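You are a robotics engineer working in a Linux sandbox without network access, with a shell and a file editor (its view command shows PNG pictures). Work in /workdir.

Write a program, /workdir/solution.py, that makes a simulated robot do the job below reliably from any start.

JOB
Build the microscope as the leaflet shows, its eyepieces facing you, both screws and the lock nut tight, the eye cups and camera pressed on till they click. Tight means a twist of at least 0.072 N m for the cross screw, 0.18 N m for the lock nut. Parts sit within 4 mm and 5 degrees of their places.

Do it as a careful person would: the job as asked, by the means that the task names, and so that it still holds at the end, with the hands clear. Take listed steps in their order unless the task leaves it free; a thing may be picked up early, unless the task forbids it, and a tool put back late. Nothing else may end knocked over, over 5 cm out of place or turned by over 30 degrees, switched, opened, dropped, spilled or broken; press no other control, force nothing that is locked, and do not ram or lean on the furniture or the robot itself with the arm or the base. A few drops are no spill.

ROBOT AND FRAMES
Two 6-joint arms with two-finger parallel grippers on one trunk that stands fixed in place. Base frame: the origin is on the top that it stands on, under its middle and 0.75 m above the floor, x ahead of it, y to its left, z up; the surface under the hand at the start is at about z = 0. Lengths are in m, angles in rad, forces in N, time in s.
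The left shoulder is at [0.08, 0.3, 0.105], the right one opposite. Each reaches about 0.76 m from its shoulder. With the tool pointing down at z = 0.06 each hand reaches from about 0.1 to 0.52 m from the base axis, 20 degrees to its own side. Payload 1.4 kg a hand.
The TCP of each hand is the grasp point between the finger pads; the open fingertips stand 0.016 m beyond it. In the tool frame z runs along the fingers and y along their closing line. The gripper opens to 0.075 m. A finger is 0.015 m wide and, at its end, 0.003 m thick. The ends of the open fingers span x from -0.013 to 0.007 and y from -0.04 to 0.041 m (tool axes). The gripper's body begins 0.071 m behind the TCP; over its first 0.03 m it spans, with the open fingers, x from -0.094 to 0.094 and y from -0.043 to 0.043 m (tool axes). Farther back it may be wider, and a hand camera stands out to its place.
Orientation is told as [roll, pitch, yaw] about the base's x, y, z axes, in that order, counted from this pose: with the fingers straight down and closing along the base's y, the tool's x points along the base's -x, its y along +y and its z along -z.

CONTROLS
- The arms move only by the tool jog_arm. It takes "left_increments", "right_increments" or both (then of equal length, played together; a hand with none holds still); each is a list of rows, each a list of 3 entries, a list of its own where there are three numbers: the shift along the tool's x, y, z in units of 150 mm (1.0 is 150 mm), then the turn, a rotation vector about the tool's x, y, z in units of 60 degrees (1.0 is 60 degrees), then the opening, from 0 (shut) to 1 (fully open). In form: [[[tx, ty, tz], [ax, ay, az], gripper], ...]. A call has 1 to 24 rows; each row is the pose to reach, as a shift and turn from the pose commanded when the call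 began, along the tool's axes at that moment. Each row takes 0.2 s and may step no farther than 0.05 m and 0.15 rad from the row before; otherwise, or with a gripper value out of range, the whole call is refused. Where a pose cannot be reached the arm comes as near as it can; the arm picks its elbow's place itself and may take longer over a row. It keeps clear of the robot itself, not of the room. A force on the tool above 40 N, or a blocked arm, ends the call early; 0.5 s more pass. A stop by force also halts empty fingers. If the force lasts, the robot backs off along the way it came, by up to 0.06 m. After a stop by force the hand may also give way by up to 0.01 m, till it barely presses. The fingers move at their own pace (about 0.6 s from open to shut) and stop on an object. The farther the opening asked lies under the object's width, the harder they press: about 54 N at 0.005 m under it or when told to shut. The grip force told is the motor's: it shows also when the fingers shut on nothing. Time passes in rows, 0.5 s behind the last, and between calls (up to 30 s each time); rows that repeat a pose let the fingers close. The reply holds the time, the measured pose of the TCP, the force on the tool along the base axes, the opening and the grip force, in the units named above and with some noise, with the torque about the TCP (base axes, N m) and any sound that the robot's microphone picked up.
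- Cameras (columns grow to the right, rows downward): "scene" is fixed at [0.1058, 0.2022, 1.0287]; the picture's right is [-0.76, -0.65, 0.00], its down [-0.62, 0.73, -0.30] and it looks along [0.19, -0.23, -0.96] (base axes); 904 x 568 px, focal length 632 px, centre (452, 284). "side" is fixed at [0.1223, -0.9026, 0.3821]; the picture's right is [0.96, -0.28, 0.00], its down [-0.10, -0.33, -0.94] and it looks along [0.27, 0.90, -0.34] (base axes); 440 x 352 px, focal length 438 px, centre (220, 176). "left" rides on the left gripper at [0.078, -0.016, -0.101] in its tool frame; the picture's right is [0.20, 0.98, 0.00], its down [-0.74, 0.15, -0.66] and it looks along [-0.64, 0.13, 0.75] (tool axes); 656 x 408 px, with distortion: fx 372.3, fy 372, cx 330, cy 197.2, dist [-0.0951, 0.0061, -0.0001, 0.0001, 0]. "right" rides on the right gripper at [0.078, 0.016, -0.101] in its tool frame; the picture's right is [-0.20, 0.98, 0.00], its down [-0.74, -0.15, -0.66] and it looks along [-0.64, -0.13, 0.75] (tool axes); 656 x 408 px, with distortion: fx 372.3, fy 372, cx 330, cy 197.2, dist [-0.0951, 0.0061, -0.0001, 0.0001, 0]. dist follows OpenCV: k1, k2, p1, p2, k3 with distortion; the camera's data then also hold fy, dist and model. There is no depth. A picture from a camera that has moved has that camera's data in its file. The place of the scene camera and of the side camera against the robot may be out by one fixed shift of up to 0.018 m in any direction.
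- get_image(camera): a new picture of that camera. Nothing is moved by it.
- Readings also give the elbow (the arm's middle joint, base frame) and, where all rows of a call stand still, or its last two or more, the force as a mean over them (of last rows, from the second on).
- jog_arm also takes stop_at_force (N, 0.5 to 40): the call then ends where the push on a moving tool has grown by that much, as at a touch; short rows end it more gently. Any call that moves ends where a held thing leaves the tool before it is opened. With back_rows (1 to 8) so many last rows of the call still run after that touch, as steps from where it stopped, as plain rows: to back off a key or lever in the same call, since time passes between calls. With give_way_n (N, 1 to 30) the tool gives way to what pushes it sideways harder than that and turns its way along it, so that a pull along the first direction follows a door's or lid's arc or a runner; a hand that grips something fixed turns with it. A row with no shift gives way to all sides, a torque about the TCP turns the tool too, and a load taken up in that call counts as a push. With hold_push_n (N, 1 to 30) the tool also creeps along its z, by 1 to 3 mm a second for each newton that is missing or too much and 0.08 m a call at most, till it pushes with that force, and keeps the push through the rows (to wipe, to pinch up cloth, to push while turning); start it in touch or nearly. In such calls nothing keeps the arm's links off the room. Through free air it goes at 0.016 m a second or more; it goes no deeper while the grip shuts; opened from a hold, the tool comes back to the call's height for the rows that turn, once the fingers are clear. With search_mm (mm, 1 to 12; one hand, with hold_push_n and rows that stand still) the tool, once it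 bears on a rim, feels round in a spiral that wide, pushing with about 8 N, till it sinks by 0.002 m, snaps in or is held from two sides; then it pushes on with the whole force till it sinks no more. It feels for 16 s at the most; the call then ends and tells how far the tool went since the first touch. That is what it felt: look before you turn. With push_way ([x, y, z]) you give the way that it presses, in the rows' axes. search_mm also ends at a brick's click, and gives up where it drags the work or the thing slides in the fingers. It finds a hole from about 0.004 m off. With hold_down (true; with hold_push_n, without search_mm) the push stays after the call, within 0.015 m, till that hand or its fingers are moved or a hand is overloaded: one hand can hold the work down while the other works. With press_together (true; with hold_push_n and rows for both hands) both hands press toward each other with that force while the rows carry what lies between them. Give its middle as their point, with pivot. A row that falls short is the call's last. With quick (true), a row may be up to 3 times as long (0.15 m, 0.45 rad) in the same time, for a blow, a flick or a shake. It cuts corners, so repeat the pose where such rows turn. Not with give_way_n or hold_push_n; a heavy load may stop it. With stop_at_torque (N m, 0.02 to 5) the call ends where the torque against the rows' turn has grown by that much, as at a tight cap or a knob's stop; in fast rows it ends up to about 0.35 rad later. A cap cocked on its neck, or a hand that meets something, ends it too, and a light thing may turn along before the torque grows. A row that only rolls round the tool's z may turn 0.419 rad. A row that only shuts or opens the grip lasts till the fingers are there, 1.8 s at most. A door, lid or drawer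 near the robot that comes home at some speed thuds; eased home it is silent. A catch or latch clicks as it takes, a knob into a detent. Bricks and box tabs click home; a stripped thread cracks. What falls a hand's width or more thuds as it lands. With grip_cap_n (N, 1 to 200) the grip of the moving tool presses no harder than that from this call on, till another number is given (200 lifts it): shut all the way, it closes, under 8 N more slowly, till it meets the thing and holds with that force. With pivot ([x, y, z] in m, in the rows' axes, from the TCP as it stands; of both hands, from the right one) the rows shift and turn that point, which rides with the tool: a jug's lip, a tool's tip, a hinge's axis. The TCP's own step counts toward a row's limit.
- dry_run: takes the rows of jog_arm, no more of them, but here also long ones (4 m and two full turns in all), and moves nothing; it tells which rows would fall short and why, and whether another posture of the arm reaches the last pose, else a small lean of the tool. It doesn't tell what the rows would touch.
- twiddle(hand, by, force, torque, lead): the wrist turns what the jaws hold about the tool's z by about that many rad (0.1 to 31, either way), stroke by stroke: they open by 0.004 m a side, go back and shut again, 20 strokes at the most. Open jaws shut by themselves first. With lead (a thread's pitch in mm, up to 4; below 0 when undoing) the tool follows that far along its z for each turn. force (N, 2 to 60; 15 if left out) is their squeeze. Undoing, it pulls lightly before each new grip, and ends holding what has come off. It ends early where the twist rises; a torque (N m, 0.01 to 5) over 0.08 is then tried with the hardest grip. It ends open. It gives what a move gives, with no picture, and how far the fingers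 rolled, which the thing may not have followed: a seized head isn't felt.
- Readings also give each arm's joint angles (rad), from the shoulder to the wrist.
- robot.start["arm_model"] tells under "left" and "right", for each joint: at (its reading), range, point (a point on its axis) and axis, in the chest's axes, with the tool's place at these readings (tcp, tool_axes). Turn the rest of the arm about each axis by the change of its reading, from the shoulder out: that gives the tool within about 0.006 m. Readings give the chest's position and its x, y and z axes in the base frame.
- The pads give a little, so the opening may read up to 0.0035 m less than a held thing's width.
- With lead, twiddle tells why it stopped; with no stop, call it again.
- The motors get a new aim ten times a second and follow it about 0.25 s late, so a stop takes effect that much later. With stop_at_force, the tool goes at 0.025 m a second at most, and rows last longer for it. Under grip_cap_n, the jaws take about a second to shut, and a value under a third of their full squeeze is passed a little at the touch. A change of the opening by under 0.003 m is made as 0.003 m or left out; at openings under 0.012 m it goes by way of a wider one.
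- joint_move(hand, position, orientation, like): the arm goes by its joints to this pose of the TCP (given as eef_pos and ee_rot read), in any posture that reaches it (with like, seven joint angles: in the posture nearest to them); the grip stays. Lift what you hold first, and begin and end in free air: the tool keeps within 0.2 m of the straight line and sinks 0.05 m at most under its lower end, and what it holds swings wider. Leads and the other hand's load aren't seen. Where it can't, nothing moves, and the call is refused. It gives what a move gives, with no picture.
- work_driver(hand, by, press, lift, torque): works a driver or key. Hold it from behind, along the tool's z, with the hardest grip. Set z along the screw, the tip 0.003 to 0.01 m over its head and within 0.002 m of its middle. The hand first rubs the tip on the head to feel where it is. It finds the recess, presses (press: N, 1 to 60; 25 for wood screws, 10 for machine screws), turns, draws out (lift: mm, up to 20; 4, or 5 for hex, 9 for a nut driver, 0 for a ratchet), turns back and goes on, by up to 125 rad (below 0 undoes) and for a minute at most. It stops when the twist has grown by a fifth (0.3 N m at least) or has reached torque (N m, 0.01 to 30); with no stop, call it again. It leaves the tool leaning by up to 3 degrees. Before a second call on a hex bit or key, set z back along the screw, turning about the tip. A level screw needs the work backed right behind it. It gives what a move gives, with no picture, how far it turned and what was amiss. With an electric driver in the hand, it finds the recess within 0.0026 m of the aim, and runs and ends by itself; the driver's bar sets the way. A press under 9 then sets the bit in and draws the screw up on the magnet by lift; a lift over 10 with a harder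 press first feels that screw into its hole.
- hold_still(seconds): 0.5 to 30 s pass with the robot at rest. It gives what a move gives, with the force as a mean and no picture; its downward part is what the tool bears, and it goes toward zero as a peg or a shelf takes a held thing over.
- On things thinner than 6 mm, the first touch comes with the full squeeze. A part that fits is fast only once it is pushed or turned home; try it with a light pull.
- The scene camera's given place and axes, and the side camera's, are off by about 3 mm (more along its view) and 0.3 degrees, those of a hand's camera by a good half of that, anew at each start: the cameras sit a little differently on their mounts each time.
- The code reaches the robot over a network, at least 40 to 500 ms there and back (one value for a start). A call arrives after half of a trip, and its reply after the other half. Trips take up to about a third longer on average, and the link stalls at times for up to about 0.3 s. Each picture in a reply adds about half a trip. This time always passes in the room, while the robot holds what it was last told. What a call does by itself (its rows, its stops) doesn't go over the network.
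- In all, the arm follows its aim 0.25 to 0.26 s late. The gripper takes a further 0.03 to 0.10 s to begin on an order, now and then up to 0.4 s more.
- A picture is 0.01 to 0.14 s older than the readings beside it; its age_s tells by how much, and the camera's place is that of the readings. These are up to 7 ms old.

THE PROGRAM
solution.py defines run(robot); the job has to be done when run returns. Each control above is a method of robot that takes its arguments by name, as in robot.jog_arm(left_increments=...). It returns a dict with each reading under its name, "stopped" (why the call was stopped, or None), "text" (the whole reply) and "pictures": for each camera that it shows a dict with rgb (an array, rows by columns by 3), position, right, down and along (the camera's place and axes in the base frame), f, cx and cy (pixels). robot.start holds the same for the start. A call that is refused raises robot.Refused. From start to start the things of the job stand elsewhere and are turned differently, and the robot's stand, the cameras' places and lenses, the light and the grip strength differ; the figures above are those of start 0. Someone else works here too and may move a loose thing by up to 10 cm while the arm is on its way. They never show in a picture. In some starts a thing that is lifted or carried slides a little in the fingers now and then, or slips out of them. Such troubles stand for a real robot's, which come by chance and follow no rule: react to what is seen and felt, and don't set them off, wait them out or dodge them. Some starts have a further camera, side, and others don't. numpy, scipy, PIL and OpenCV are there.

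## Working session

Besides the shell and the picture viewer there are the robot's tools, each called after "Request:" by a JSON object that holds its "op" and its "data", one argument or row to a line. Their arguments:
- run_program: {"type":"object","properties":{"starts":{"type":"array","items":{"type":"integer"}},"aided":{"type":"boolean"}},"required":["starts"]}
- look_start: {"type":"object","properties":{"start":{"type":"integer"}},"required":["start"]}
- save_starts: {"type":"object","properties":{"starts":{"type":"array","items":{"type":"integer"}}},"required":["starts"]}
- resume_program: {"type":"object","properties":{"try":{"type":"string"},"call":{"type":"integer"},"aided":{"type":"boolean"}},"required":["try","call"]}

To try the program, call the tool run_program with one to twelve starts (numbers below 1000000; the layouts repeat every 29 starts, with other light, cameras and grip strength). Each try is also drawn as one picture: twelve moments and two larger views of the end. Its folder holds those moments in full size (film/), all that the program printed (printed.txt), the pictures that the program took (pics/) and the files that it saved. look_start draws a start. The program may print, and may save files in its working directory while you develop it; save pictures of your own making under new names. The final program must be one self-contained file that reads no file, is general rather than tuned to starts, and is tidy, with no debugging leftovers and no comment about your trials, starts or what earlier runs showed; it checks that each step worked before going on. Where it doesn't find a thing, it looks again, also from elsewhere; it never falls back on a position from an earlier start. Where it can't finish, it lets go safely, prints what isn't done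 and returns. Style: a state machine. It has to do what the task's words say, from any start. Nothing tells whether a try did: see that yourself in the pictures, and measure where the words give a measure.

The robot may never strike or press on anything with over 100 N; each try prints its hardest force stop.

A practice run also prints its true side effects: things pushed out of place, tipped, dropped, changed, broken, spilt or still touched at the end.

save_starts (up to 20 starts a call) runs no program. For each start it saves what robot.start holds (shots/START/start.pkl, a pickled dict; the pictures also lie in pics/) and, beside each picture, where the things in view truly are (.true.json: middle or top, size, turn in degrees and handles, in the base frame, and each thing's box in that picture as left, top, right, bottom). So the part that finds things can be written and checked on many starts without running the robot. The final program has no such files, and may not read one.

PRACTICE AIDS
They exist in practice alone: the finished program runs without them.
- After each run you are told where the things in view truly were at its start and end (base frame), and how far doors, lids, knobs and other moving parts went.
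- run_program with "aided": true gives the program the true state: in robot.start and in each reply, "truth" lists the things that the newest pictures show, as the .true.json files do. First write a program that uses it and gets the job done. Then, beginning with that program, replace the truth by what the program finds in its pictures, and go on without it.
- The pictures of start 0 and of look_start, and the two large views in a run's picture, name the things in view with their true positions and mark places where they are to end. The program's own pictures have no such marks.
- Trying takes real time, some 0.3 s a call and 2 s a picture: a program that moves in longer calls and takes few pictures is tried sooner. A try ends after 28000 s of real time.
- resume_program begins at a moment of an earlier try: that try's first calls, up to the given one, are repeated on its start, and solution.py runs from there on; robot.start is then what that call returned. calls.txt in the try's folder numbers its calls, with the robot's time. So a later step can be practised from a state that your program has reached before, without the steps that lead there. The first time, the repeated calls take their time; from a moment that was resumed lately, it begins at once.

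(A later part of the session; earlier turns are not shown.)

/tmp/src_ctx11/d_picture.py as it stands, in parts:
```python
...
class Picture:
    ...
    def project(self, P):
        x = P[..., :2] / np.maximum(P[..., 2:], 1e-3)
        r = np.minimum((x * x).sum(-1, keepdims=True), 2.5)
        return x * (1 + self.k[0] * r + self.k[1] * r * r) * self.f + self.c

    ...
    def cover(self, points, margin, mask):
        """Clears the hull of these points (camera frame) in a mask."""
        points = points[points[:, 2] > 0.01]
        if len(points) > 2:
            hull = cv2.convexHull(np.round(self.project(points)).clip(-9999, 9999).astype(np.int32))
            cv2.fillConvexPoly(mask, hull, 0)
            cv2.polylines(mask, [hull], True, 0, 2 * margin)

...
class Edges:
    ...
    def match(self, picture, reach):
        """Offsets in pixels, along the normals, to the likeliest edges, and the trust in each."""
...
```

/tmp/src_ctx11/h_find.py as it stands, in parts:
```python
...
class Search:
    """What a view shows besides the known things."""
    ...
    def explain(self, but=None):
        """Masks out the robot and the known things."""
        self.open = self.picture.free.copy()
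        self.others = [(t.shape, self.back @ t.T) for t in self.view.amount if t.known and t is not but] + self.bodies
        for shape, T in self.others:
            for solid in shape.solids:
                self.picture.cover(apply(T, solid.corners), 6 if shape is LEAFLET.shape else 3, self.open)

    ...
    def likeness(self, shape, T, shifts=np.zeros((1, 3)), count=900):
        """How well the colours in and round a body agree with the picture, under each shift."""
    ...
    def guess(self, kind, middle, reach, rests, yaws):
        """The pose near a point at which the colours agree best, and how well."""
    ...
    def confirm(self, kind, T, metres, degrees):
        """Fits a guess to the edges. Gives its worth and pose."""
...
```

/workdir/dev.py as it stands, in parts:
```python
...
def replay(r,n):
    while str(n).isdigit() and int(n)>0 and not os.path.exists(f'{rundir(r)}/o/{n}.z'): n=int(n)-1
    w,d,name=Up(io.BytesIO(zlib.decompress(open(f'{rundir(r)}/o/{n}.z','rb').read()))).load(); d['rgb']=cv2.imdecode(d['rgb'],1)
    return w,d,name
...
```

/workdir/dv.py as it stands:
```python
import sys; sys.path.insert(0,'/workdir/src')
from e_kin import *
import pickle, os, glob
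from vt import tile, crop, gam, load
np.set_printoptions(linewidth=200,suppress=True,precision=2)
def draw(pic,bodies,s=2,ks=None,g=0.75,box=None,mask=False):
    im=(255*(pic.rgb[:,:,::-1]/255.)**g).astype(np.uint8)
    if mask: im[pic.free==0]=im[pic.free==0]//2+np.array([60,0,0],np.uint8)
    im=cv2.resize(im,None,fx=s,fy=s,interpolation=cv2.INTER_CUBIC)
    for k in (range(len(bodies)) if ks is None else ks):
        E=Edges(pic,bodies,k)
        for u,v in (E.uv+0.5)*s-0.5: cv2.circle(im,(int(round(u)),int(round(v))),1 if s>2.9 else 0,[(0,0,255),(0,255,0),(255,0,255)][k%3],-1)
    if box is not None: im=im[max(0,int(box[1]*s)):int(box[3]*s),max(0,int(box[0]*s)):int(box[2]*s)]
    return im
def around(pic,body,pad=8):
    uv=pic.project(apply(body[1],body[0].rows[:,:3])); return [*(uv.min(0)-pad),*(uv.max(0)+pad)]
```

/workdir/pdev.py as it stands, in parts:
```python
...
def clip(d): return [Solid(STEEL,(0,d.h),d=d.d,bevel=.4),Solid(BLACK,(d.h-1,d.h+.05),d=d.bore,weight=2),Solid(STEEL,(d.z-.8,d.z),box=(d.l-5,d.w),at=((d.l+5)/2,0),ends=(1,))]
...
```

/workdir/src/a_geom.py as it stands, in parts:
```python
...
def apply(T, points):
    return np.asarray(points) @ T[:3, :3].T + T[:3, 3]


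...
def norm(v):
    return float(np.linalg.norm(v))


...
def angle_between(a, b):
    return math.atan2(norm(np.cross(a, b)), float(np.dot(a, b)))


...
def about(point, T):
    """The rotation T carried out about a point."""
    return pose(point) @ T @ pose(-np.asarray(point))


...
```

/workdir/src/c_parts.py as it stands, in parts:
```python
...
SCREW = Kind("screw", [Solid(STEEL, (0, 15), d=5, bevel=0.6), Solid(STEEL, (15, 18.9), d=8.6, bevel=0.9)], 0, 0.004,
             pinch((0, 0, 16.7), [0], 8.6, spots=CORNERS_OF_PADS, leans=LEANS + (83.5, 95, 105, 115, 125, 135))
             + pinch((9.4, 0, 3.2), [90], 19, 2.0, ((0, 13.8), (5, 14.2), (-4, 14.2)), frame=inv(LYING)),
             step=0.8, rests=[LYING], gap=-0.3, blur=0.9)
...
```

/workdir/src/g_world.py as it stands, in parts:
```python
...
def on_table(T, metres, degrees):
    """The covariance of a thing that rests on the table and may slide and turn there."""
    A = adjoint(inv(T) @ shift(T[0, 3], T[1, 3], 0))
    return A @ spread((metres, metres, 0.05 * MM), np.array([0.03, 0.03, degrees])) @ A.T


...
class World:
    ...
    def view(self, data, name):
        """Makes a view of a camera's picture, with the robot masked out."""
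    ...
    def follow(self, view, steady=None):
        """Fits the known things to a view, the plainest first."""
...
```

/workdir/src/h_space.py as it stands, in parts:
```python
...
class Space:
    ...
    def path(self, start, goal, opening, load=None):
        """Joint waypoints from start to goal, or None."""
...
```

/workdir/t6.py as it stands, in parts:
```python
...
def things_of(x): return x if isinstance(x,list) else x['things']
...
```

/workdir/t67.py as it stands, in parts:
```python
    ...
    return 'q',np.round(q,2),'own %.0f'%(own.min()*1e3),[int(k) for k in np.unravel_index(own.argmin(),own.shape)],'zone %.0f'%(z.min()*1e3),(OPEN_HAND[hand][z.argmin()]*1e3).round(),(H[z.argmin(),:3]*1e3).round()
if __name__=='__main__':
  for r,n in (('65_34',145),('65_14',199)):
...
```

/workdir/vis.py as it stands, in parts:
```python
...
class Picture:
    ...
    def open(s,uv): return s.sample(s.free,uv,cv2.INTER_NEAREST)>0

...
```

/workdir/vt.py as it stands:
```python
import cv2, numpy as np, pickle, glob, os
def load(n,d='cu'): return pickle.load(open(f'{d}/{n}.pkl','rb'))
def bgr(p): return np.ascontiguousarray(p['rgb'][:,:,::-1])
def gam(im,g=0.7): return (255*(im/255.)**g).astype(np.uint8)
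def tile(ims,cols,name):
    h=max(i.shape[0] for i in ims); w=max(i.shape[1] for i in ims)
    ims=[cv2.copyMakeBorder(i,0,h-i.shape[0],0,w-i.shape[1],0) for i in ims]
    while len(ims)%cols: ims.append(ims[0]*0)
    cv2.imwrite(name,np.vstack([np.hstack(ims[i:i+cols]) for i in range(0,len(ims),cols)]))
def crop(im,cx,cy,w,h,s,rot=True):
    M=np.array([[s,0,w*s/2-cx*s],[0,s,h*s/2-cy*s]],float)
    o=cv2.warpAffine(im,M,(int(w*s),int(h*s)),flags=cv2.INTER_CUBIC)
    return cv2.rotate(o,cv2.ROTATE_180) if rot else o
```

```bash
cd /workdir && cat src/g_world.py
```

```text
from f_belief import *
# ---------------------------------------------------------------------------------------------
# The things on the table, followed from picture to picture.

HOVER = 17 * MM
SEEN, LIKELY, SURE = 0.45, 1.3, 1.55


def on_table(T, metres, degrees):
    """The covariance of a thing that rests on the table and may slide and turn there."""
    A = adjoint(inv(T) @ shift(T[0, 3], T[1, 3], 0))
    return A @ spread((metres, metres, 0.05 * MM), np.array([0.03, 0.03, degrees])) @ A.T


def loosely(shape, metres, degrees):
    """The covariance of a thing that may shift any way and turn about its middle."""
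    A = adjoint(pose(shape.centre))
    return A @ spread(metres, degrees) @ A.T


def misheading(base):
    """The turn that makes the base face the robot."""
    return (math.pi / 2 - yaw_of(base.T)) % (2 * math.pi) - math.pi


class Thing(Frame):
    """A part or fixture.

    grain is the finest pixel size at which its kind has been checked and worth the best match found then.
    play is how it may move in its seat, and rise the way by which it comes free."""

    def __init__(self, belief, kind):
        super().__init__(belief, None, np.eye(4), np.zeros((6, 6)))
        self.kind, self.shape, self.known, self.grain, self.worth = kind, kind.shape, False, math.inf, 0.0
        self.play, self.rise = np.zeros((6, 6)), UP * HOVER

    @property
    def loose(self):
        return self.parent is None and not any(getattr(other, "parent", None) is self for other in self.belief.members)

    @property
    def spins(self):
        return self.play[5, 5] > (2 * DEG) ** 2

    def spin(self):
        """The covariance of an unnoticed turn in its seat."""
        return np.diag(np.eye(6)[5] * self.play[5, 5])

    def put(self, T, metres, degrees):
        self.reset(None, T, on_table(T, metres, degrees if self.kind.folds or T[2, 2] < 0.9 else 0.1))
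        self.known, self.rise = True, UP * HOVER

    def relabel(self, T):
        """Takes a pose that leaves the thing alike as its pose."""
        A, P = adjoint(inv(T) @ self.T), self.belief.P
        self.local = self.local @ inv(self.T) @ T
        P[self.slot] = A @ P[self.slot]
        P[:, self.slot] = P[:, self.slot] @ A.T

    def nudged(self):
        """The covariance of an unnoticed push or slip."""
        if self.parent is None:
            return on_table(self.T, 5 * MM, 6 if self.kind.folds or self.T[2, 2] < 0.9 else 0.1)
        return loosely(self.shape, 3 * MM, np.array([4, 4, 6 if self.kind.folds else 0.1]))


class View:
    """A picture, the camera that took it, and how well each thing was seen in it."""

    def __init__(self, picture, camera):
        self.picture, self.camera = picture, camera
        self.quality, self.amount = {}, {}

    def shows(self, thing):
        return self.quality.get(thing, 0.0) > SEEN

    def lacks(self, thing, quality=SEEN):
        return thing in self.quality and self.amount[thing] > 20 and self.quality[thing] <= quality


ROBOT = [(STAND, np.eye(4))] + [(ARM_FOOT, shift(x, y, 0)) for x, y, _ in ROOT.values()]


def note(*words):
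    pass


def desc(stance):
    return ""


class Table:
    """A map of where the table has been seen bare, where something unknown lies on it, and how smooth it has looked."""

    CELL, CORNER, SIZE, CLUTTER = 5 * MM, np.array([-0.06, -0.9]), (160, 300), 0.028

    def __init__(self):
        self.points = np.c_[np.indices(self.SIZE).reshape(2, -1).T * self.CELL + self.CORNER, np.zeros(np.prod(self.SIZE))]
        self.bare, self.taken = np.zeros(self.SIZE, bool), np.zeros(self.SIZE, bool)
        self.room, self.smoothness = np.ones(self.SIZE), np.zeros(self.SIZE, int)

    def spacing(self, mask):
        return cv2.distanceTransform(mask.astype(np.uint8), cv2.DIST_L2, 5).clip(0, 200) * self.CELL

    def around(self, things):
        """The cells under and next to these things."""
        named = np.zeros(self.SIZE, np.uint8)
        for thing in things:
            cells = (apply(thing.T, thing.kind.skin)[:, :2] - self.CORNER) / self.CELL
            cv2.fillConvexPoly(named, cv2.convexHull(np.round(cells[:, ::-1]).astype(np.int32)), 1)
        return self.spacing(named == 0) <= 0.02

    def mark(self, bare, taken, marred, things):
        self.smoothness = np.clip(self.smoothness + np.where(marred, -2, bare).reshape(self.SIZE), -3, 1)
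        self.bare |= bare.reshape(self.SIZE)
        self.taken = (self.taken | taken.reshape(self.SIZE)) & ~self.around(things)
        self.room = self.spacing(self.bare | ~self.taken)

    def vacate(self, thing):
        """Where a part has stood, another can stand."""
        self.smoothness[self.around([thing])] = 1

    def distances(self, points):
        """How far points are from the table and from the unknown things on it."""
        i, j = np.clip(np.round((points[:, :2] - self.CORNER) / self.CELL).astype(int), 0, np.array(self.SIZE) - 1).T
        return np.minimum(points[:, 2], np.hypot(self.room[i, j], np.maximum(points[:, 2] - self.CLUTTER, 0)))

    def clear_points(self, radius):
        x, y, _ = self.points.T
        return self.points[(self.spacing(self.smoothness > 0).ravel() > radius) & (x > 0.05) & (x < 0.62)][::3]

    def shun(self, point):
        self.smoothness[(np.linalg.norm(self.points[:, :2] - point[:2], axis=1) < 0.02).reshape(self.SIZE)] = -3


class World:
    def __init__(self, start):
        self.belief = Belief()
        self.tools = {hand: Tool(self.belief, hand, inverse(hand, told_pose(start, hand))) for hand in HANDS}
        self.cameras = {hand: tool.camera for hand, tool in self.tools.items()}
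        self.cameras["scene"] = Frame(self.belief, None, camera_pose(start["pictures"]["scene"]), spread(10 * MM, 0.5))
        self.things = [Thing(self.belief, kind) for kind in [BASE, *(step.kind for step in STEPS), BLOCK, LEAFLET, LEAFLET]]
        self.base, self.table, self.refused, self.clicked = self.things[0], Table(), [], False
        self.mirages = []
        self.rng = np.random.default_rng(0)
        self.blanks = {hand: Picture(start["pictures"][hand]) for hand in HANDS}

    def listen(self, reply):
        self.clicked |= any(line.startswith("heard") and ("click" in line or "snap" in line) for line in reply["text"].splitlines())

    def refuses(self, hand, q):
        """Whether an attempt has failed at about these joint angles."""
        return any(hand == other and np.abs(q - p).max() < 0.2 for other, p in self.refused)

    def doubt_in(self, thing):
        """Gives up a thing's place. It will take a better match to find it there again."""
        thing.known = False
        self.mirages.append((thing.kind, thing.T[:3, 3]))

    def worth_needed(self, kind, T):
        count = sum(other is kind and norm(place - T[:3, 3]) < 0.02 for other, place in self.mirages)
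        return min(LIKELY + count * (0.25 if kind is SCREW else 0.08), SURE)

    def doubtful(self):
        return [thing for thing in self.movable() if thing.worth < SURE]

    def known(self):
        return [thing for thing in self.things if thing.known]

    def movable(self):
        return [thing for thing in self.known() if thing.loose and thing.kind.grips]

    def built(self):
        return [thing for thing in self.known() if thing is self.base or isinstance(thing.parent, Thing)]

    def coming(self, kind):
        """The shapes and poses of the parts that are still to be built on before the last one of a kind is fetched."""
        poses, bodies = {"base": self.base.T @ rz(misheading(self.base) * self.askance())}, []
        for step in STEPS[:max(k for k, step in enumerate(STEPS) if step.kind is kind)]:
            poses[step.name] = poses[step.carrier] @ step.seat
            bodies.append((step.kind.shape, poses[step.name]))
        return bodies[len(self.built()) - 1:]

    def askance(self):
        """Whether the base has to be turned to face the robot."""
        return abs(misheading(self.base)) > 16 * DEG

    def may_hold(self, place):
        """Whether a place is near enough to the base for a part of its kit to lie there."""
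        return abs(place[1] - self.base.T[1, 3]) < 0.52 if self.base.known else place[1] < 0.45

    def unknown_height(self):
        """How high the tallest part stands that has not been found."""
        return max([t.shape.high[2] for t in self.things[:-3] if not t.known], default=0.0)

    def hide_fingers(self, picture, hand, opening):
        for hull in finger_hulls(hand, opening):
            picture.cover(apply(inv(self.cameras[hand].local), hull), 4, picture.free)

    def blank(self, hand, opening):
        """A picture that only tells which part of a hand camera's view the fingers leave free."""
        picture = copy.copy(self.blanks[hand])
        picture.free = picture.free.copy()
        self.hide_fingers(picture, hand, opening)
        return picture

    def view(self, data, name):
        """Makes a view of a camera's picture, with the robot masked out."""
        picture, camera = Picture(data), self.cameras[name]
        back = inv(camera.T)
        for hand, tool in self.tools.items():
            if hand == name:
                self.hide_fingers(picture, hand, tool.width)
            else:
                picture.cover_balls(moved(back, tool.balls(tool.q, tool.width)))
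        return View(picture, camera)

    def fit(self, view, thing, extra=0.0):
        back = inv(view.camera.T)
        bodies = [(t.shape, t.T) for t in [thing] + [t for t in view.amount if t is not thing and t.known]] + ROBOT
        return Fit(view.picture, [(shape, back @ T) for shape, T in bodies], thing.doubt(view.camera) + extra)

    def observe(self, view, thing, steady=False):
        """Fits a thing to a view and corrects the belief by it. A steady thing is sought farther off only if it isn't seen."""
        best, tool = self.fit(view, thing), view.camera.parent
        view.amount[thing] = best.amount
        if best.amount < 6:
            return
        if best.solve().quality < (SEEN if steady else 0.7) and best.amount > 15 and not isinstance(thing.parent, Thing):
            wide = self.fit(view, thing, thing.nudged()).solve()
            moves = best.edges.jacobian(view.picture, best.guess) @ (wide.x - best.x)
            if wide.quality > max(best.quality + 0.15, 0.7 if steady else 0.55) and np.abs(moves).max() > 2.5:
                note("  nudged", thing.kind.name, best.quality, wide.quality, wide.x)
                thing.loosen(thing.nudged())
                if tool and not any(view.shows(t) and t.parent is not tool for t in view.quality):
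                    tool.loosen(6 * tool.wobble())
                best = wide
        view.quality[thing] = best.quality if best.misfit < 40 else 0.0
        if view.shows(thing):
            self.belief.observe(thing.against(view.camera)[1], *best.information())

    def seek(self, view, thing, poses, doubt):
        """Tries a thing that is seen badly at other poses against its parent."""
        local, found = thing.local, [(max(0.55, view.quality.get(thing, 0.0) + 0.15), None)]
        for thing.local in poses:
            fit = self.fit(view, thing, doubt)
            if fit.amount > 15:
                found.append((fit.solve().quality, thing.local @ nudge(fit.x)))
        quality, T = max(found, key=lambda f: f[0])
        thing.local = local if T is None else T
        note("  sought", thing.kind.name, view.quality.get(thing), max([f[0] for f in found[1:]], default=0), twist(inv(local) @ thing.local))
        if T is not None:
            thing.loosen(doubt)
            self.observe(view, thing)

    def follow(self, view, steady=None):
        """Fits the known things to a view, the plainest first."""
        back = inv(view.camera.T)
        view.amount = {t: 0.0 for t in self.known() if view.picture.may_show(apply(back @ t.T, t.shape.centre), t.shape.radius)}
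        amounts = {t: self.fit(view, t).amount * (3 if t.kind is BASE else 1) for t in view.amount if t.kind is not LEAFLET}
        for thing in sorted(amounts, key=lambda t: -amounts[t]):
            self.observe(view, thing, thing is steady)
        return view
```

```bash
cd /workdir && python3 - <<'E'
from dev import *
import glob
from t6 import things_of
import json
seen={}
for f in glob.glob('shots/22/**/*.true.json',recursive=True)+glob.glob('runs/065_start51/pics/*.true.json')[::20]:
    try:
        for t in things_of(json.load(open(f))):
            p=t.get('middle') or t.get('top') or t.get('position')
            seen.setdefault(t['name'],(np.round(p,3).tolist(),t.get('size')))
    except Exception as e: print(e); break
for k,v in sorted(seen.items()): print(k,v)
E
python3 ov.py 65_51 217 -s 1.5
```

```text
unsupported operand type(s) for *: 'NoneType' and 'float'
  nudged long spacer 0.3186 0.8192 [-3.9 -1.3 0.0|0.0 -0.0 -2.1]
217 base:170/0.97 lamp:216/0.80 arm:153/0.93 barre:151/0.94 head:123/0.87 colum:95/0.91 block:70/0.90 camer:58/0.96 space:50/0.85 cup:48/0.94 disc:46/0.99 cup:44/0.94 tube:37/0.91 space:35/0.82 eyepi:31/0.72 clip:27/0.81 eyepi:24/0.90 clip:23/0.96 nut:19/0.98 screw:10/0.88
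```

View /workdir/v/a.png

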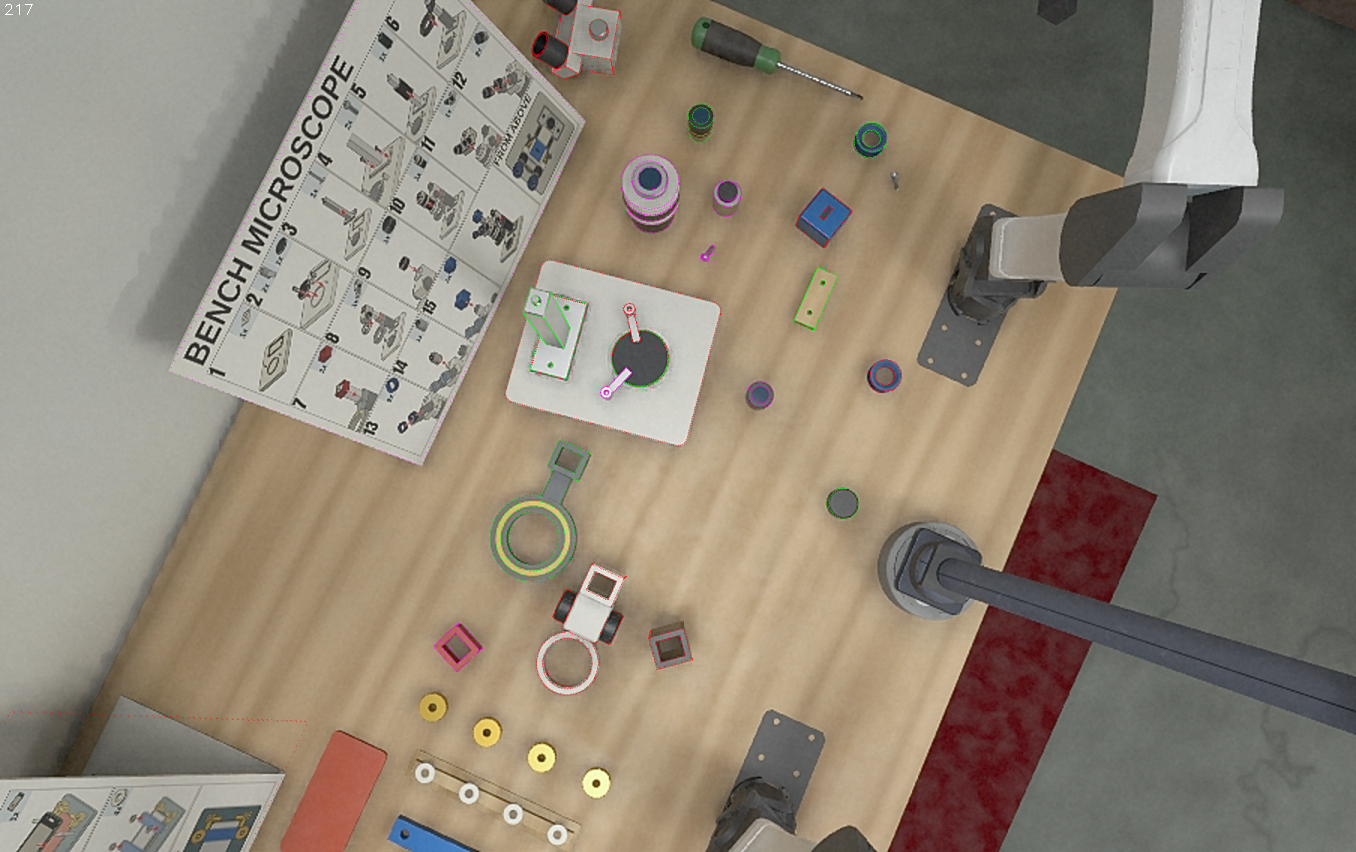

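```bash
cd /workdir && grep -E "^(49[7-9]|50[0-9]) " runs/065_start51/log.txt | cut -c1-140 | grep -v "==" ; python3 ov.py 65_51 482 485 487 489 497 499 501 504 -s 4 -k screw -c 0,0,80,80
```

```text
497   nudged camera 0.4868 0.7508 [2.6 -1.8 0.0|0.0 -0.0 -2.1]
497   look cup:128/0.79 cup:101/0.90 camer:30/0.75 block:17/0.82
497    review eye cup 1.758 1.808
497    patch [482 45] 17.89 0.631 screw 1.40
497 errand right screw screw True r c0.9 l39 w9 h3 z25 r c2.4 l39 w9 h100^ z25 b1.6 [0.453 -0.0915]
499   nudged screw 0.5853 0.8521 [0.3 -1.8 2.6|-2.4 -0.0 0.3]
499   look barre:139/0.75 cup:93/0.80 camer:87/0.80 screw:28/0.85
499    review screw 1.466 1.516
502   look barre:258/0.89 cup:143/0.74 tube:81/0.83 screw:26/0.64 camer:14/0.25 head:7/0.75
505   look barre:215/0.85 cup:138/0.78 tube:92/0.85 screw:25/0.71 head:7/0.78
508 grip screw 0.0051 [0.4 -0.6 0.7|0.2 0.2 0.6]
482 head:295/0.73 block:131/0.88 barre:111/0.88 camer:108/0.73 tube:89/0.74 eyepi:63/0.86 cup:8/0.80Traceback (most recent call last):
  File "/workdir/ov.py", line 16, in <module>
    t=min((t for t in vis if kn in t.kind.name),key=lambda t:norm(apply(back@t.T,t.shape.centre))); uv=v.picture.project(apply(back@t.T,t.shape.centre)); W,H_=(c or [0,0,160,160])[2:]
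ValueError: min() iterable argument is empty
```

View /workdir/v/a.png

```text
The path /workdir/v/a.png does not exist. Please provide a valid path.
```

```bash
cd /workdir && python3 ov.py 65_51 485 487 489 499 502 505 -s 4 -k screw -c 0,0,80,80 >/dev/null; sed -n 60,84p src/c_parts.py | cut -c1-200; grep -h "grip screw" runs/0[56]*/log.txt | awk '{print $4}' | sort | uniq -c | tr '\n' ';'
```

```text
OCULAR = mm(0, -43.5, 52) @ rx(45 * DEG)

BASE = Kind("base", [
    Solid(WHITE, (2.7, 18), box=(160, 200), corner=10.5, bevel=1.1),
    Solid(WHITE, (18, 21), d=69.5, bore=60.4, at=(0, -30), weight=0.5),
    Solid(WHITE, (18, 21), box=(91, 47), hole=(84.4, 40.3), at=(0, 60), weight=0.5), *dots(18, 4.2, 32, 60),
    *(Solid(GREY, (18, 28.8), d=5, at=(x, -6), bevel=1) for x in (46, -46))], 1, 1.0, step=2.5)
DISC = Kind("stage disc", [Solid(BLACK, (0, 7), d=60, bevel=0.5), Solid(BLACK, (3.1, 6.5), d=60.1, ends=(-1,))], 0, 0.03,
            pinch((0, 0, 4), [0], 60, spots=((0, 13.7), (4, 14), (-3, 14))))
CLIP = Kind("stage clip", [
    Solid(STEEL, (0, 17), d=12, bevel=0.4), Solid(BLACK, (16, 17.05), d=4.8, weight=2, ends=(1,)),
    Solid(STEEL, (7.4, 8.2), box=(29, 8.1), at=(19.5, 0), ends=(1,))], 1, 0.01,
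    pinch((0, 0, 11), ENDS, 12, spots=((0, 9),)) + pinch((0, 0, 14), ROUND, 12, 0.3, TIPS[:1]), step=1)
COLUMN = Kind("column", [
    Solid(STEEL, (0, 8), box=(84, 40), bevel=0.3, ends=(1,)), Solid(STEEL, (8, 165.5), box=(24, 20), bevel=0.4),
    Solid(STEEL, (165.5, 178.6), d=7.5, bevel=0.8), *dots(8, 5.2, 32)], 2, 0.4,
    [g for z, cost in ((150, 1.2), (115, 0.9), (80, 0.2), (50, 0))
     for g in pinch((0, 0, z), [0], 20, cost) + pinch((0, 0, z), [90], 24, cost)], step=2)
SCREW = Kind("screw", [Solid(STEEL, (0, 15), d=5, bevel=0.6), Solid(STEEL, (15, 18.9), d=8.6, bevel=0.9)], 0, 0.004,
             pinch((0, 0, 16.7), [0], 8.6, spots=CORNERS_OF_PADS, leans=LEANS + (83.5, 95, 105, 115, 125, 135))
             + pinch((9.4, 0, 3.2), [90], 19, 2.0, ((0, 13.8), (5, 14.2), (-4, 14.2)), frame=inv(LYING)),
             step=0.8, rests=[LYING], gap=-0.3, blur=0.9)
LONG = Kind("long spacer", [sleeve(BLACK, 70)], 2, 0.06,
            [g for ahead in (0, -8) for g in pinch((ahead, 0, 60), [0], 32) + pinch((0, ahead, 60), [90], 36)])
LAMP = Kind("ring lamp", [
      3 0;      1 0.0023;      1 0.0026;      2 0.0051;      1 0.0052;      2 0.0074;     14 0.0076;     19 0.0077;     24 0.0078;      1 0.0174;      2 0.0179;      2 0.018;      2 0.0182;      1 0.025;
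```

View /workdir/v/a.png

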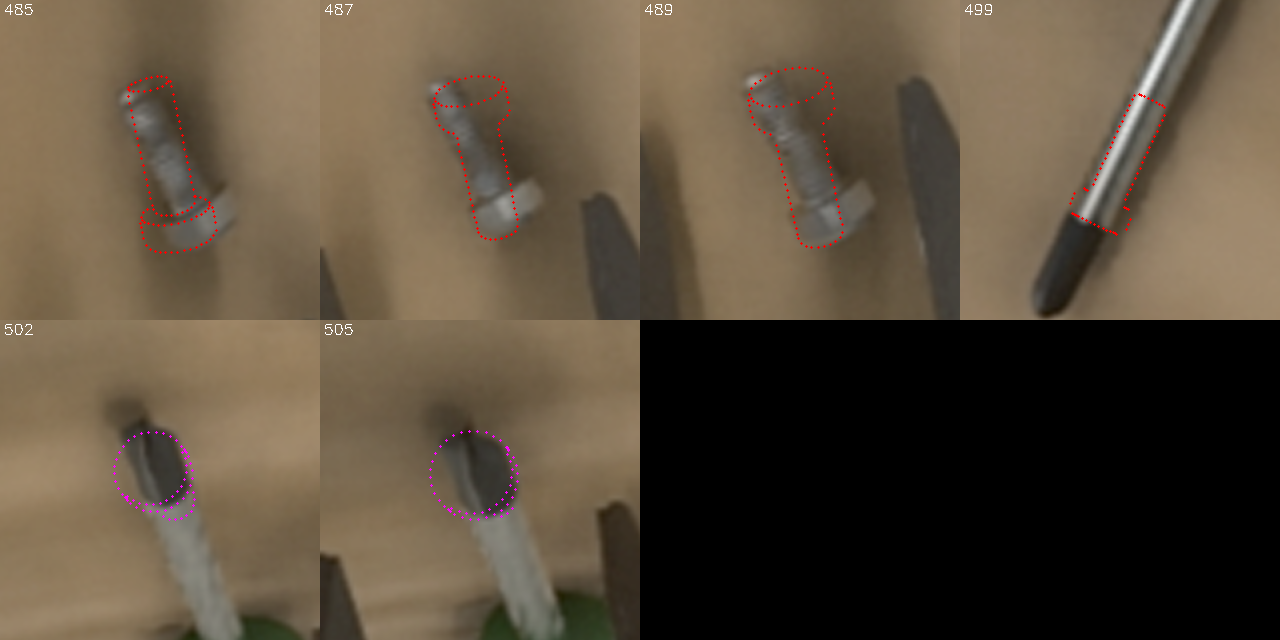

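```bash
cd /workdir && cat > t70.py <<'E'
# collect screw sightings: (run, call, T) for loose screws after a search or review
from dev import *
import glob,re,sys
out=[]
for d in sorted(glob.glob('runs/05[5-9]_*')+glob.glob('runs/06*'))[int(sys.argv[1])::2]:
    if not os.path.exists(d+'/log.txt'): continue
    r=d[5:8]+'_'+d.split('start')[1]; ns=[]
    for l in open(d+'/log.txt'):
        m=re.match(r'(\d+) +patch \[ *(\d+) +(\d+)\] (\S+) (\S+) .*screw (\S+)',l)
        if m and float(m[6])>1.15 and int(m[1])>0: ns.append((int(m[1]),(int(m[2]),int(m[3])),float(m[6]),float(m[4])))
        m=re.match(r'(\d+) +review screw (\S+) (\S+)',l)
        if m and int(m[1])>0: ns.append((int(m[1]),None,float(m[2]),0))
    for n,uv,worth,size in ns:
        try: w,data,name=replay(r,n)
        except Exception as e: continue
        if not hasattr(w.table,'smoothness'): continue
        out.append((r,n,name,uv,worth,size))
pickle.dump(out,open(f'off/screws{sys.argv[1]}.pkl','wb')); print(len(out))
E
(python3 t70.py 0 & python3 t70.py 1; wait); grep -h " grip " runs/06[0-9]*/log.txt runs/057*/log.txt | sed -E 's/^[0-9]+ grip //; s/ \[.*//' | sort | uniq -c | awk '{n=$1; $1=""; printf "%s x%s;", $0, n}' | sed 's/ 0\.0/ /g' | cut -c1-2600
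```

```text
82
127
 binocular head 28 x1; binocular head 285 x1; binocular head 288 x1; binocular head 322 x7; binocular head 328 x1; binocular head 331 x1; binocular head 333 x1; binocular head 334 x2; binocular head 556 x1; binocular head 557 x4; binocular head 558 x13; binocular head 559 x4; camera 413 x2; camera 414 x4; camera 415 x5; camera tube 285 x1; camera tube 286 x3; camera tube 287 x3; camera tube 288 x2; column 196 x3; column 197 x4; column 198 x7; column 199 x2; column 236 x2; column 237 x3; column 238 x4; eye cup 295 x1; eye cup 296 x1; eye cup 299 x1; eye cup 3 x2; eye cup 304 x3; eye cup 305 x1; eye cup 312 x1; eye cup 313 x2; eye cup 314 x2; eyepiece 262 x1; eyepiece 264 x3; eyepiece 265 x3; eyepiece 266 x11; eyepiece 267 x3; focus arm 655 x2; focus arm 657 x6; focus arm 658 x11; focus arm 659 x2; lock nut 258 x1; lock nut 302 x1; lock nut 303 x1; lock nut 304 x1; lock nut 306 x1; lock nut 307 x3; lock nut 308 x2; lock nut 31 x1; long spacer 31 x1; long spacer 311 x1; long spacer 312 x3; long spacer 35 x5; long spacer 351 x3; long spacer 352 x1; long spacer 353 x1; ring lamp 353 x2; ring lamp 354 x3; ring lamp 355 x10; ring lamp 356 x3; ring lamp 357 x1; ring lamp 358 x1; screw 0 x1; screw 026 x1; screw 051 x1; screw 052 x1; screw 074 x1; screw 076 x7; screw 077 x12; screw 078 x15; screw 179 x1; screw 18 x2; screw 182 x1; short spacer 31 x3; short spacer 311 x2; short spacer 312 x3; short spacer 349 x1; short spacer 35 x3; short spacer 351 x4; short spacer 352 x1; stage clip 099 x1; stage clip 1 x2; stage clip 101 x2; stage clip 102 x2; stage clip 103 x3; stage clip 104 x4; stage clip 105 x5; stage clip 106 x3; stage clip 107 x10; stage clip 108 x10; stage clip 109 x1; stage disc 0 x2; stage disc 575 x1; stage disc 576 x1; stage disc 577 x4; stage disc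 578 x6; stage disc 579 x2; stage disc 58 x4; stage disc 581 x11; stage disc 582 x2; stage disc 583 x5; stage disc 585 x3; zoom barrel 566 x1; zoom barrel 568 x3; zoom barrel 57 x4; zoom barrel 571 x4; zoom barrel 572 x1; zoom barrel 573 x4;
```

```bash
cd /workdir && cat > t71.py <<'E'
# build crops: search object data for each screw sighting
from dev import *
import sys
L=pickle.load(open('off/screws0.pkl','rb'))+pickle.load(open('off/screws1.pkl','rb'))
import h_find; h_find.note=lambda *a:0
import g_world; g_world.note=lambda *a:0
out=[]
for r,n,name,uv,worth,size in L[int(sys.argv[1])::2]:
    w,d,name=replay(r,n)
    if not hasattr(w,'mirages'): w.mirages=[]
    v=w.view(d,name); _follow=dev_follow=None
    w.follow(v); s=Search(w,v)
    if s.maps is None: continue
    if uv is None:
        c=[t for t in v.quality if t.kind is SCREW and t.loose]
        if not c: continue
        t=max(c,key=lambda t:v.amount[t]); s.explain(t); place=apply(t.T,t.shape.centre)
    else:
        for t in v.quality:
            if t.kind is SCREW and t.loose and norm(v.picture.project(apply(s.back@t.T,t.shape.centre))-uv)<15: s.explain(t)
        place=s.on_table(np.array([uv],float),0.004)[0]
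    s.world=None; s.view.quality={}; s.view.amount={}
    out.append((r,n,name,worth,size,place))
pickle.dump(out,open(f'off/screwsb{sys.argv[1]}.pkl','wb')); print(len(out))
E
cat > t72.py <<'E'
# tile sightings with the strange mask
from dev import *
from vt import tile
import sys,h_find,g_world
h_find.note=g_world.note=lambda *a:0
L=sorted(pickle.load(open('off/screwsb0.pkl','rb'))+pickle.load(open('off/screwsb1.pkl','rb')),key=lambda x:x[3])
def setup(x):
    r,n,name,worth,size,place=x
    w,d,name=replay(r,n)
    if not hasattr(w,'mirages'): w.mirages=[]
    v=w.view(d,name); w.follow(v); s=Search(w,v)
    t=[t for t in v.amount if t.kind is SCREW and t.loose and norm(apply(t.T,t.shape.centre)[:2]-place[:2])<0.015]
    s.explain(t[0] if t else None)
    return w,v,s
if __name__=='__main__':
    ims=[]
    for k,x in list(enumerate(L))[int(sys.argv[1]):int(sys.argv[2]):int(sys.argv[3])]:
        w,v,s=setup(x); p=apply(s.back,x[5]); uv=v.picture.project(p); h=0.02*v.picture.f[0]/p[2]
        A=np.array([[42/h,0,42-42/h*uv[0]],[0,42/h,42-42/h*uv[1]]])
        im=cv2.warpAffine(np.clip(v.picture.image,0,255).astype(np.uint8),A,(84,84)); m=cv2.warpAffine(((s.open>0)&~s.wood).astype(np.uint8)*255+(s.open==0).astype(np.uint8)*90,A,(84,84),flags=0)
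        im=np.hstack([im,np.dstack([m]*3)]); cv2.putText(im,'%d %.2f'%(k,x[3]),(2,11),0,.4,(255,0,0)); ims.append(im)
    tile(ims,8,'v/a.png')
E
(python3 t71.py 0 & python3 t71.py 1; wait); python3 t72.py 0 209 3
```

```text
105
104
```

View /workdir/v/a.png

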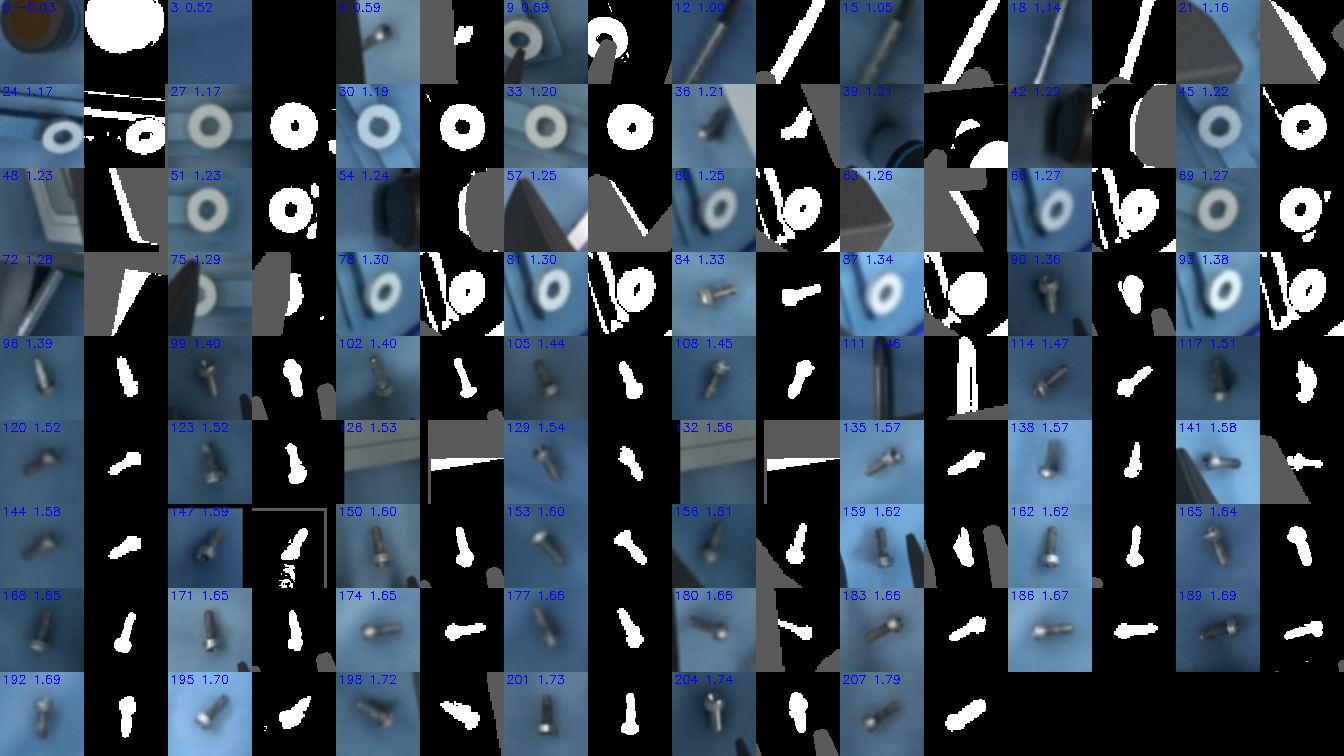

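```bash
cd /workdir && grep -n "def cover" -A12 src/d_picture.py | head -32; cat > t73.py <<'E'
from t72 import *
def labels_of(s):
    strange=cv2.morphologyEx((s.open&~s.wood).astype(np.uint8),cv2.MORPH_CLOSE,np.ones((3,3),np.uint8))
    return cv2.connectedComponents(strange)[1]
def overlap(s,T,labels):
    own=np.ones_like(s.open)
    for solid in SCREW.shape.solids: s.picture.cover(apply(s.back@T,solid.corners),0,own)
    own=(own==0)&(s.open>0)
    patch=np.isin(labels,[k for k in np.unique(labels[own]) if k])
    return (own&patch).sum()/max((own|patch).sum(),1)
res=[]
for k,x in list(enumerate(L))[int(sys.argv[1])::2]:
    w,v,s=setup(x); lab=labels_of(s)
    sc,T=s.guess(SCREW,x[5],0.006,SCREW.rests,None)
    mid=apply(T,SCREW.shape.centre); f=[]
    for a in (0,-15,15,180,165,195):
        worth,X=s.confirm(SCREW,about(mid,rz(a*DEG))@T,1.5*MM,6)
        like=s.likeness(SCREW.shape,X)[0]
        f.append((worth-like if worth else 0,like,overlap(s,X,lab),X))
    res.append((k,f,overlap(s,T,lab),T))
pickle.dump(res,open(f'off/screwsc{sys.argv[1]}.pkl','wb'))
E
(python3 t73.py 0 & python3 t73.py 1; wait); cat > t74.py <<'E'
from t72 import *
R_=sorted(pickle.load(open('off/screwsc0.pkl','rb'))+pickle.load(open('off/screwsc1.pkl','rb')),key=lambda x:x[0])
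rows=[]
for k,f,o,T in R_:
    b=max(f,key=lambda g:g[0]+2*g[2]); old=max(f,key=lambda g:g[0]+g[1])
    rows.append((b[2],b[0],k,b[3],angle_between(b[3][:3,2],old[3][:3,2])/DEG))
rows.sort(key=lambda r:r[0])
print(' '.join('%.2f'%r[0] for r in rows))
ims=[]
for o,q,k,T,ang in [r for r in rows if 0.33<r[0]<0.66 or r[4]>10 and r[0]>0.33][:77]:
    w,v,s=setup(L[k]); p=apply(s.back@T,SCREW.shape.centre); uv=v.picture.project(p); h=0.017*v.picture.f[0]/p[2]; c=60
    A=np.array([[c/h,0,c-c/h*uv[0]],[0,c/h,c-c/h*uv[1]]])
    im=cv2.warpAffine(np.clip(v.picture.image[...,::-1]*1.3,0,255).astype(np.uint8),A,(2*c,2*c))
    for solid in SCREW.shape.solids:
        P=v.picture.project(apply(s.back@T,solid.corners))@A[:,:2].T+A[:,2]; cv2.polylines(im,[cv2.convexHull(P.astype(np.int32))],True,(0,0,255),1)
    cv2.putText(im,'%d o%.2f q%.2f'%(k,o,q),(1,11),0,.38,(255,255,255)); cv2.putText(im,'%.0f %s'%(ang,L[k][2]),(1,115),0,.38,(255,255,255)); ims.append(im)
tile(ims,11,'v/a.png')
E
python3 t74.py
```

```text
45:    def cover(self, points, margin, mask):
46-        """Clears the hull of these points (camera frame) in a mask."""
47-        points = points[points[:, 2] > 0.01]
48-        if len(points) > 2:
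49-            hull = cv2.convexHull(np.round(self.project(points)).clip(-9999, 9999).astype(np.int32))
50-            cv2.fillConvexPoly(mask, hull, 0)
51-            cv2.polylines(mask, [hull], True, 0, 2 * margin)
52-
53:    def cover_balls(self, balls):
54-        balls = balls[(balls[:, 2] > 0.03) & (np.hypot(balls[:, 0], balls[:, 1]) < 1.5 * balls[:, 2])]
55-        for uv, (_, _, z, radius) in zip(self.project(balls[:, :3]), balls):
56-            cv2.circle(self.free, (int(uv[0]), int(uv[1])), int((radius + 7 * MM) * self.f[0] / z + 1), 0, -1)
57-
58-    def may_show(self, centre, radius):
59-        reach = (self.c + 40) / self.f * 1.12 * centre[2] + 1.5 * radius
60-        return centre[2] > 0 and bool((np.abs(centre[:2]) < reach).all())
61-
62-    def gradients(self, scale):
63-        if scale not in self.slopes:
64-            image = cv2.GaussianBlur(self.planes, (0, 0), 0.6 * scale)
65-            gain = self.free[..., None] * (1 + scale / 3) / 8 / (image[..., :3].mean(-1, keepdims=True) + 40)
0.00 0.00 0.00 0.00 0.01 0.02 0.04 0.05 0.05 0.05 0.05 0.05 0.05 0.05 0.06 0.06 0.06 0.08 0.10 0.10 0.13 0.14 0.14 0.15 0.16 0.18 0.19 0.20 0.21 0.22 0.23 0.24 0.24 0.25 0.26 0.26 0.27 0.27 0.27 0.27 0.27 0.28 0.28 0.28 0.28 0.28 0.28 0.29 0.29 0.30 0.31 0.31 0.31 0.32 0.34 0.35 0.37 0.37 0.38 0.39 0.40 0.42 0.43 0.43 0.43 0.44 0.45 0.46 0.48 0.49 0.51 0.52 0.53 0.53 0.53 0.54 0.55 0.55 0.56 0.56 0.56 0.56 0.57 0.57 0.57 0.58 0.58 0.59 0.59 0.59 0.60 0.61 0.63 0.63 0.63 0.64 0.64 0.65 0.65 0.66 0.66 0.66 0.66 0.66 0.66 0.66 0.66 0.66 0.67 0.67 0.67 0.67 0.67 0.68 0.68 0.68 0.68 0.68 0.69 0.69 0.69 0.69 0.69 0.70 0.70 0.70 0.70 0.70 0.71 0.71 0.71 0.71 0.71 0.71 0.71 0.71 0.71 0.71 0.72 0.72 0.72 0.72 0.72 0.72 0.72 0.72 0.72 0.73 0.73 0.73 0.73 0.73 0.73 0.73 0.73 0.73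 0.73 0.74 0.74 0.74 0.74 0.74 0.74 0.74 0.74 0.75 0.75 0.75 0.75 0.75 0.75 0.76 0.76 0.76 0.76 0.76 0.76 0.76 0.76 0.76 0.76 0.76 0.76 0.77 0.77 0.77 0.77 0.77 0.77 0.78 0.78 0.78 0.78 0.78 0.78 0.78 0.79 0.79 0.79 0.79 0.79 0.80 0.81 0.81 0.81 0.81 0.82 0.83 0.84
```

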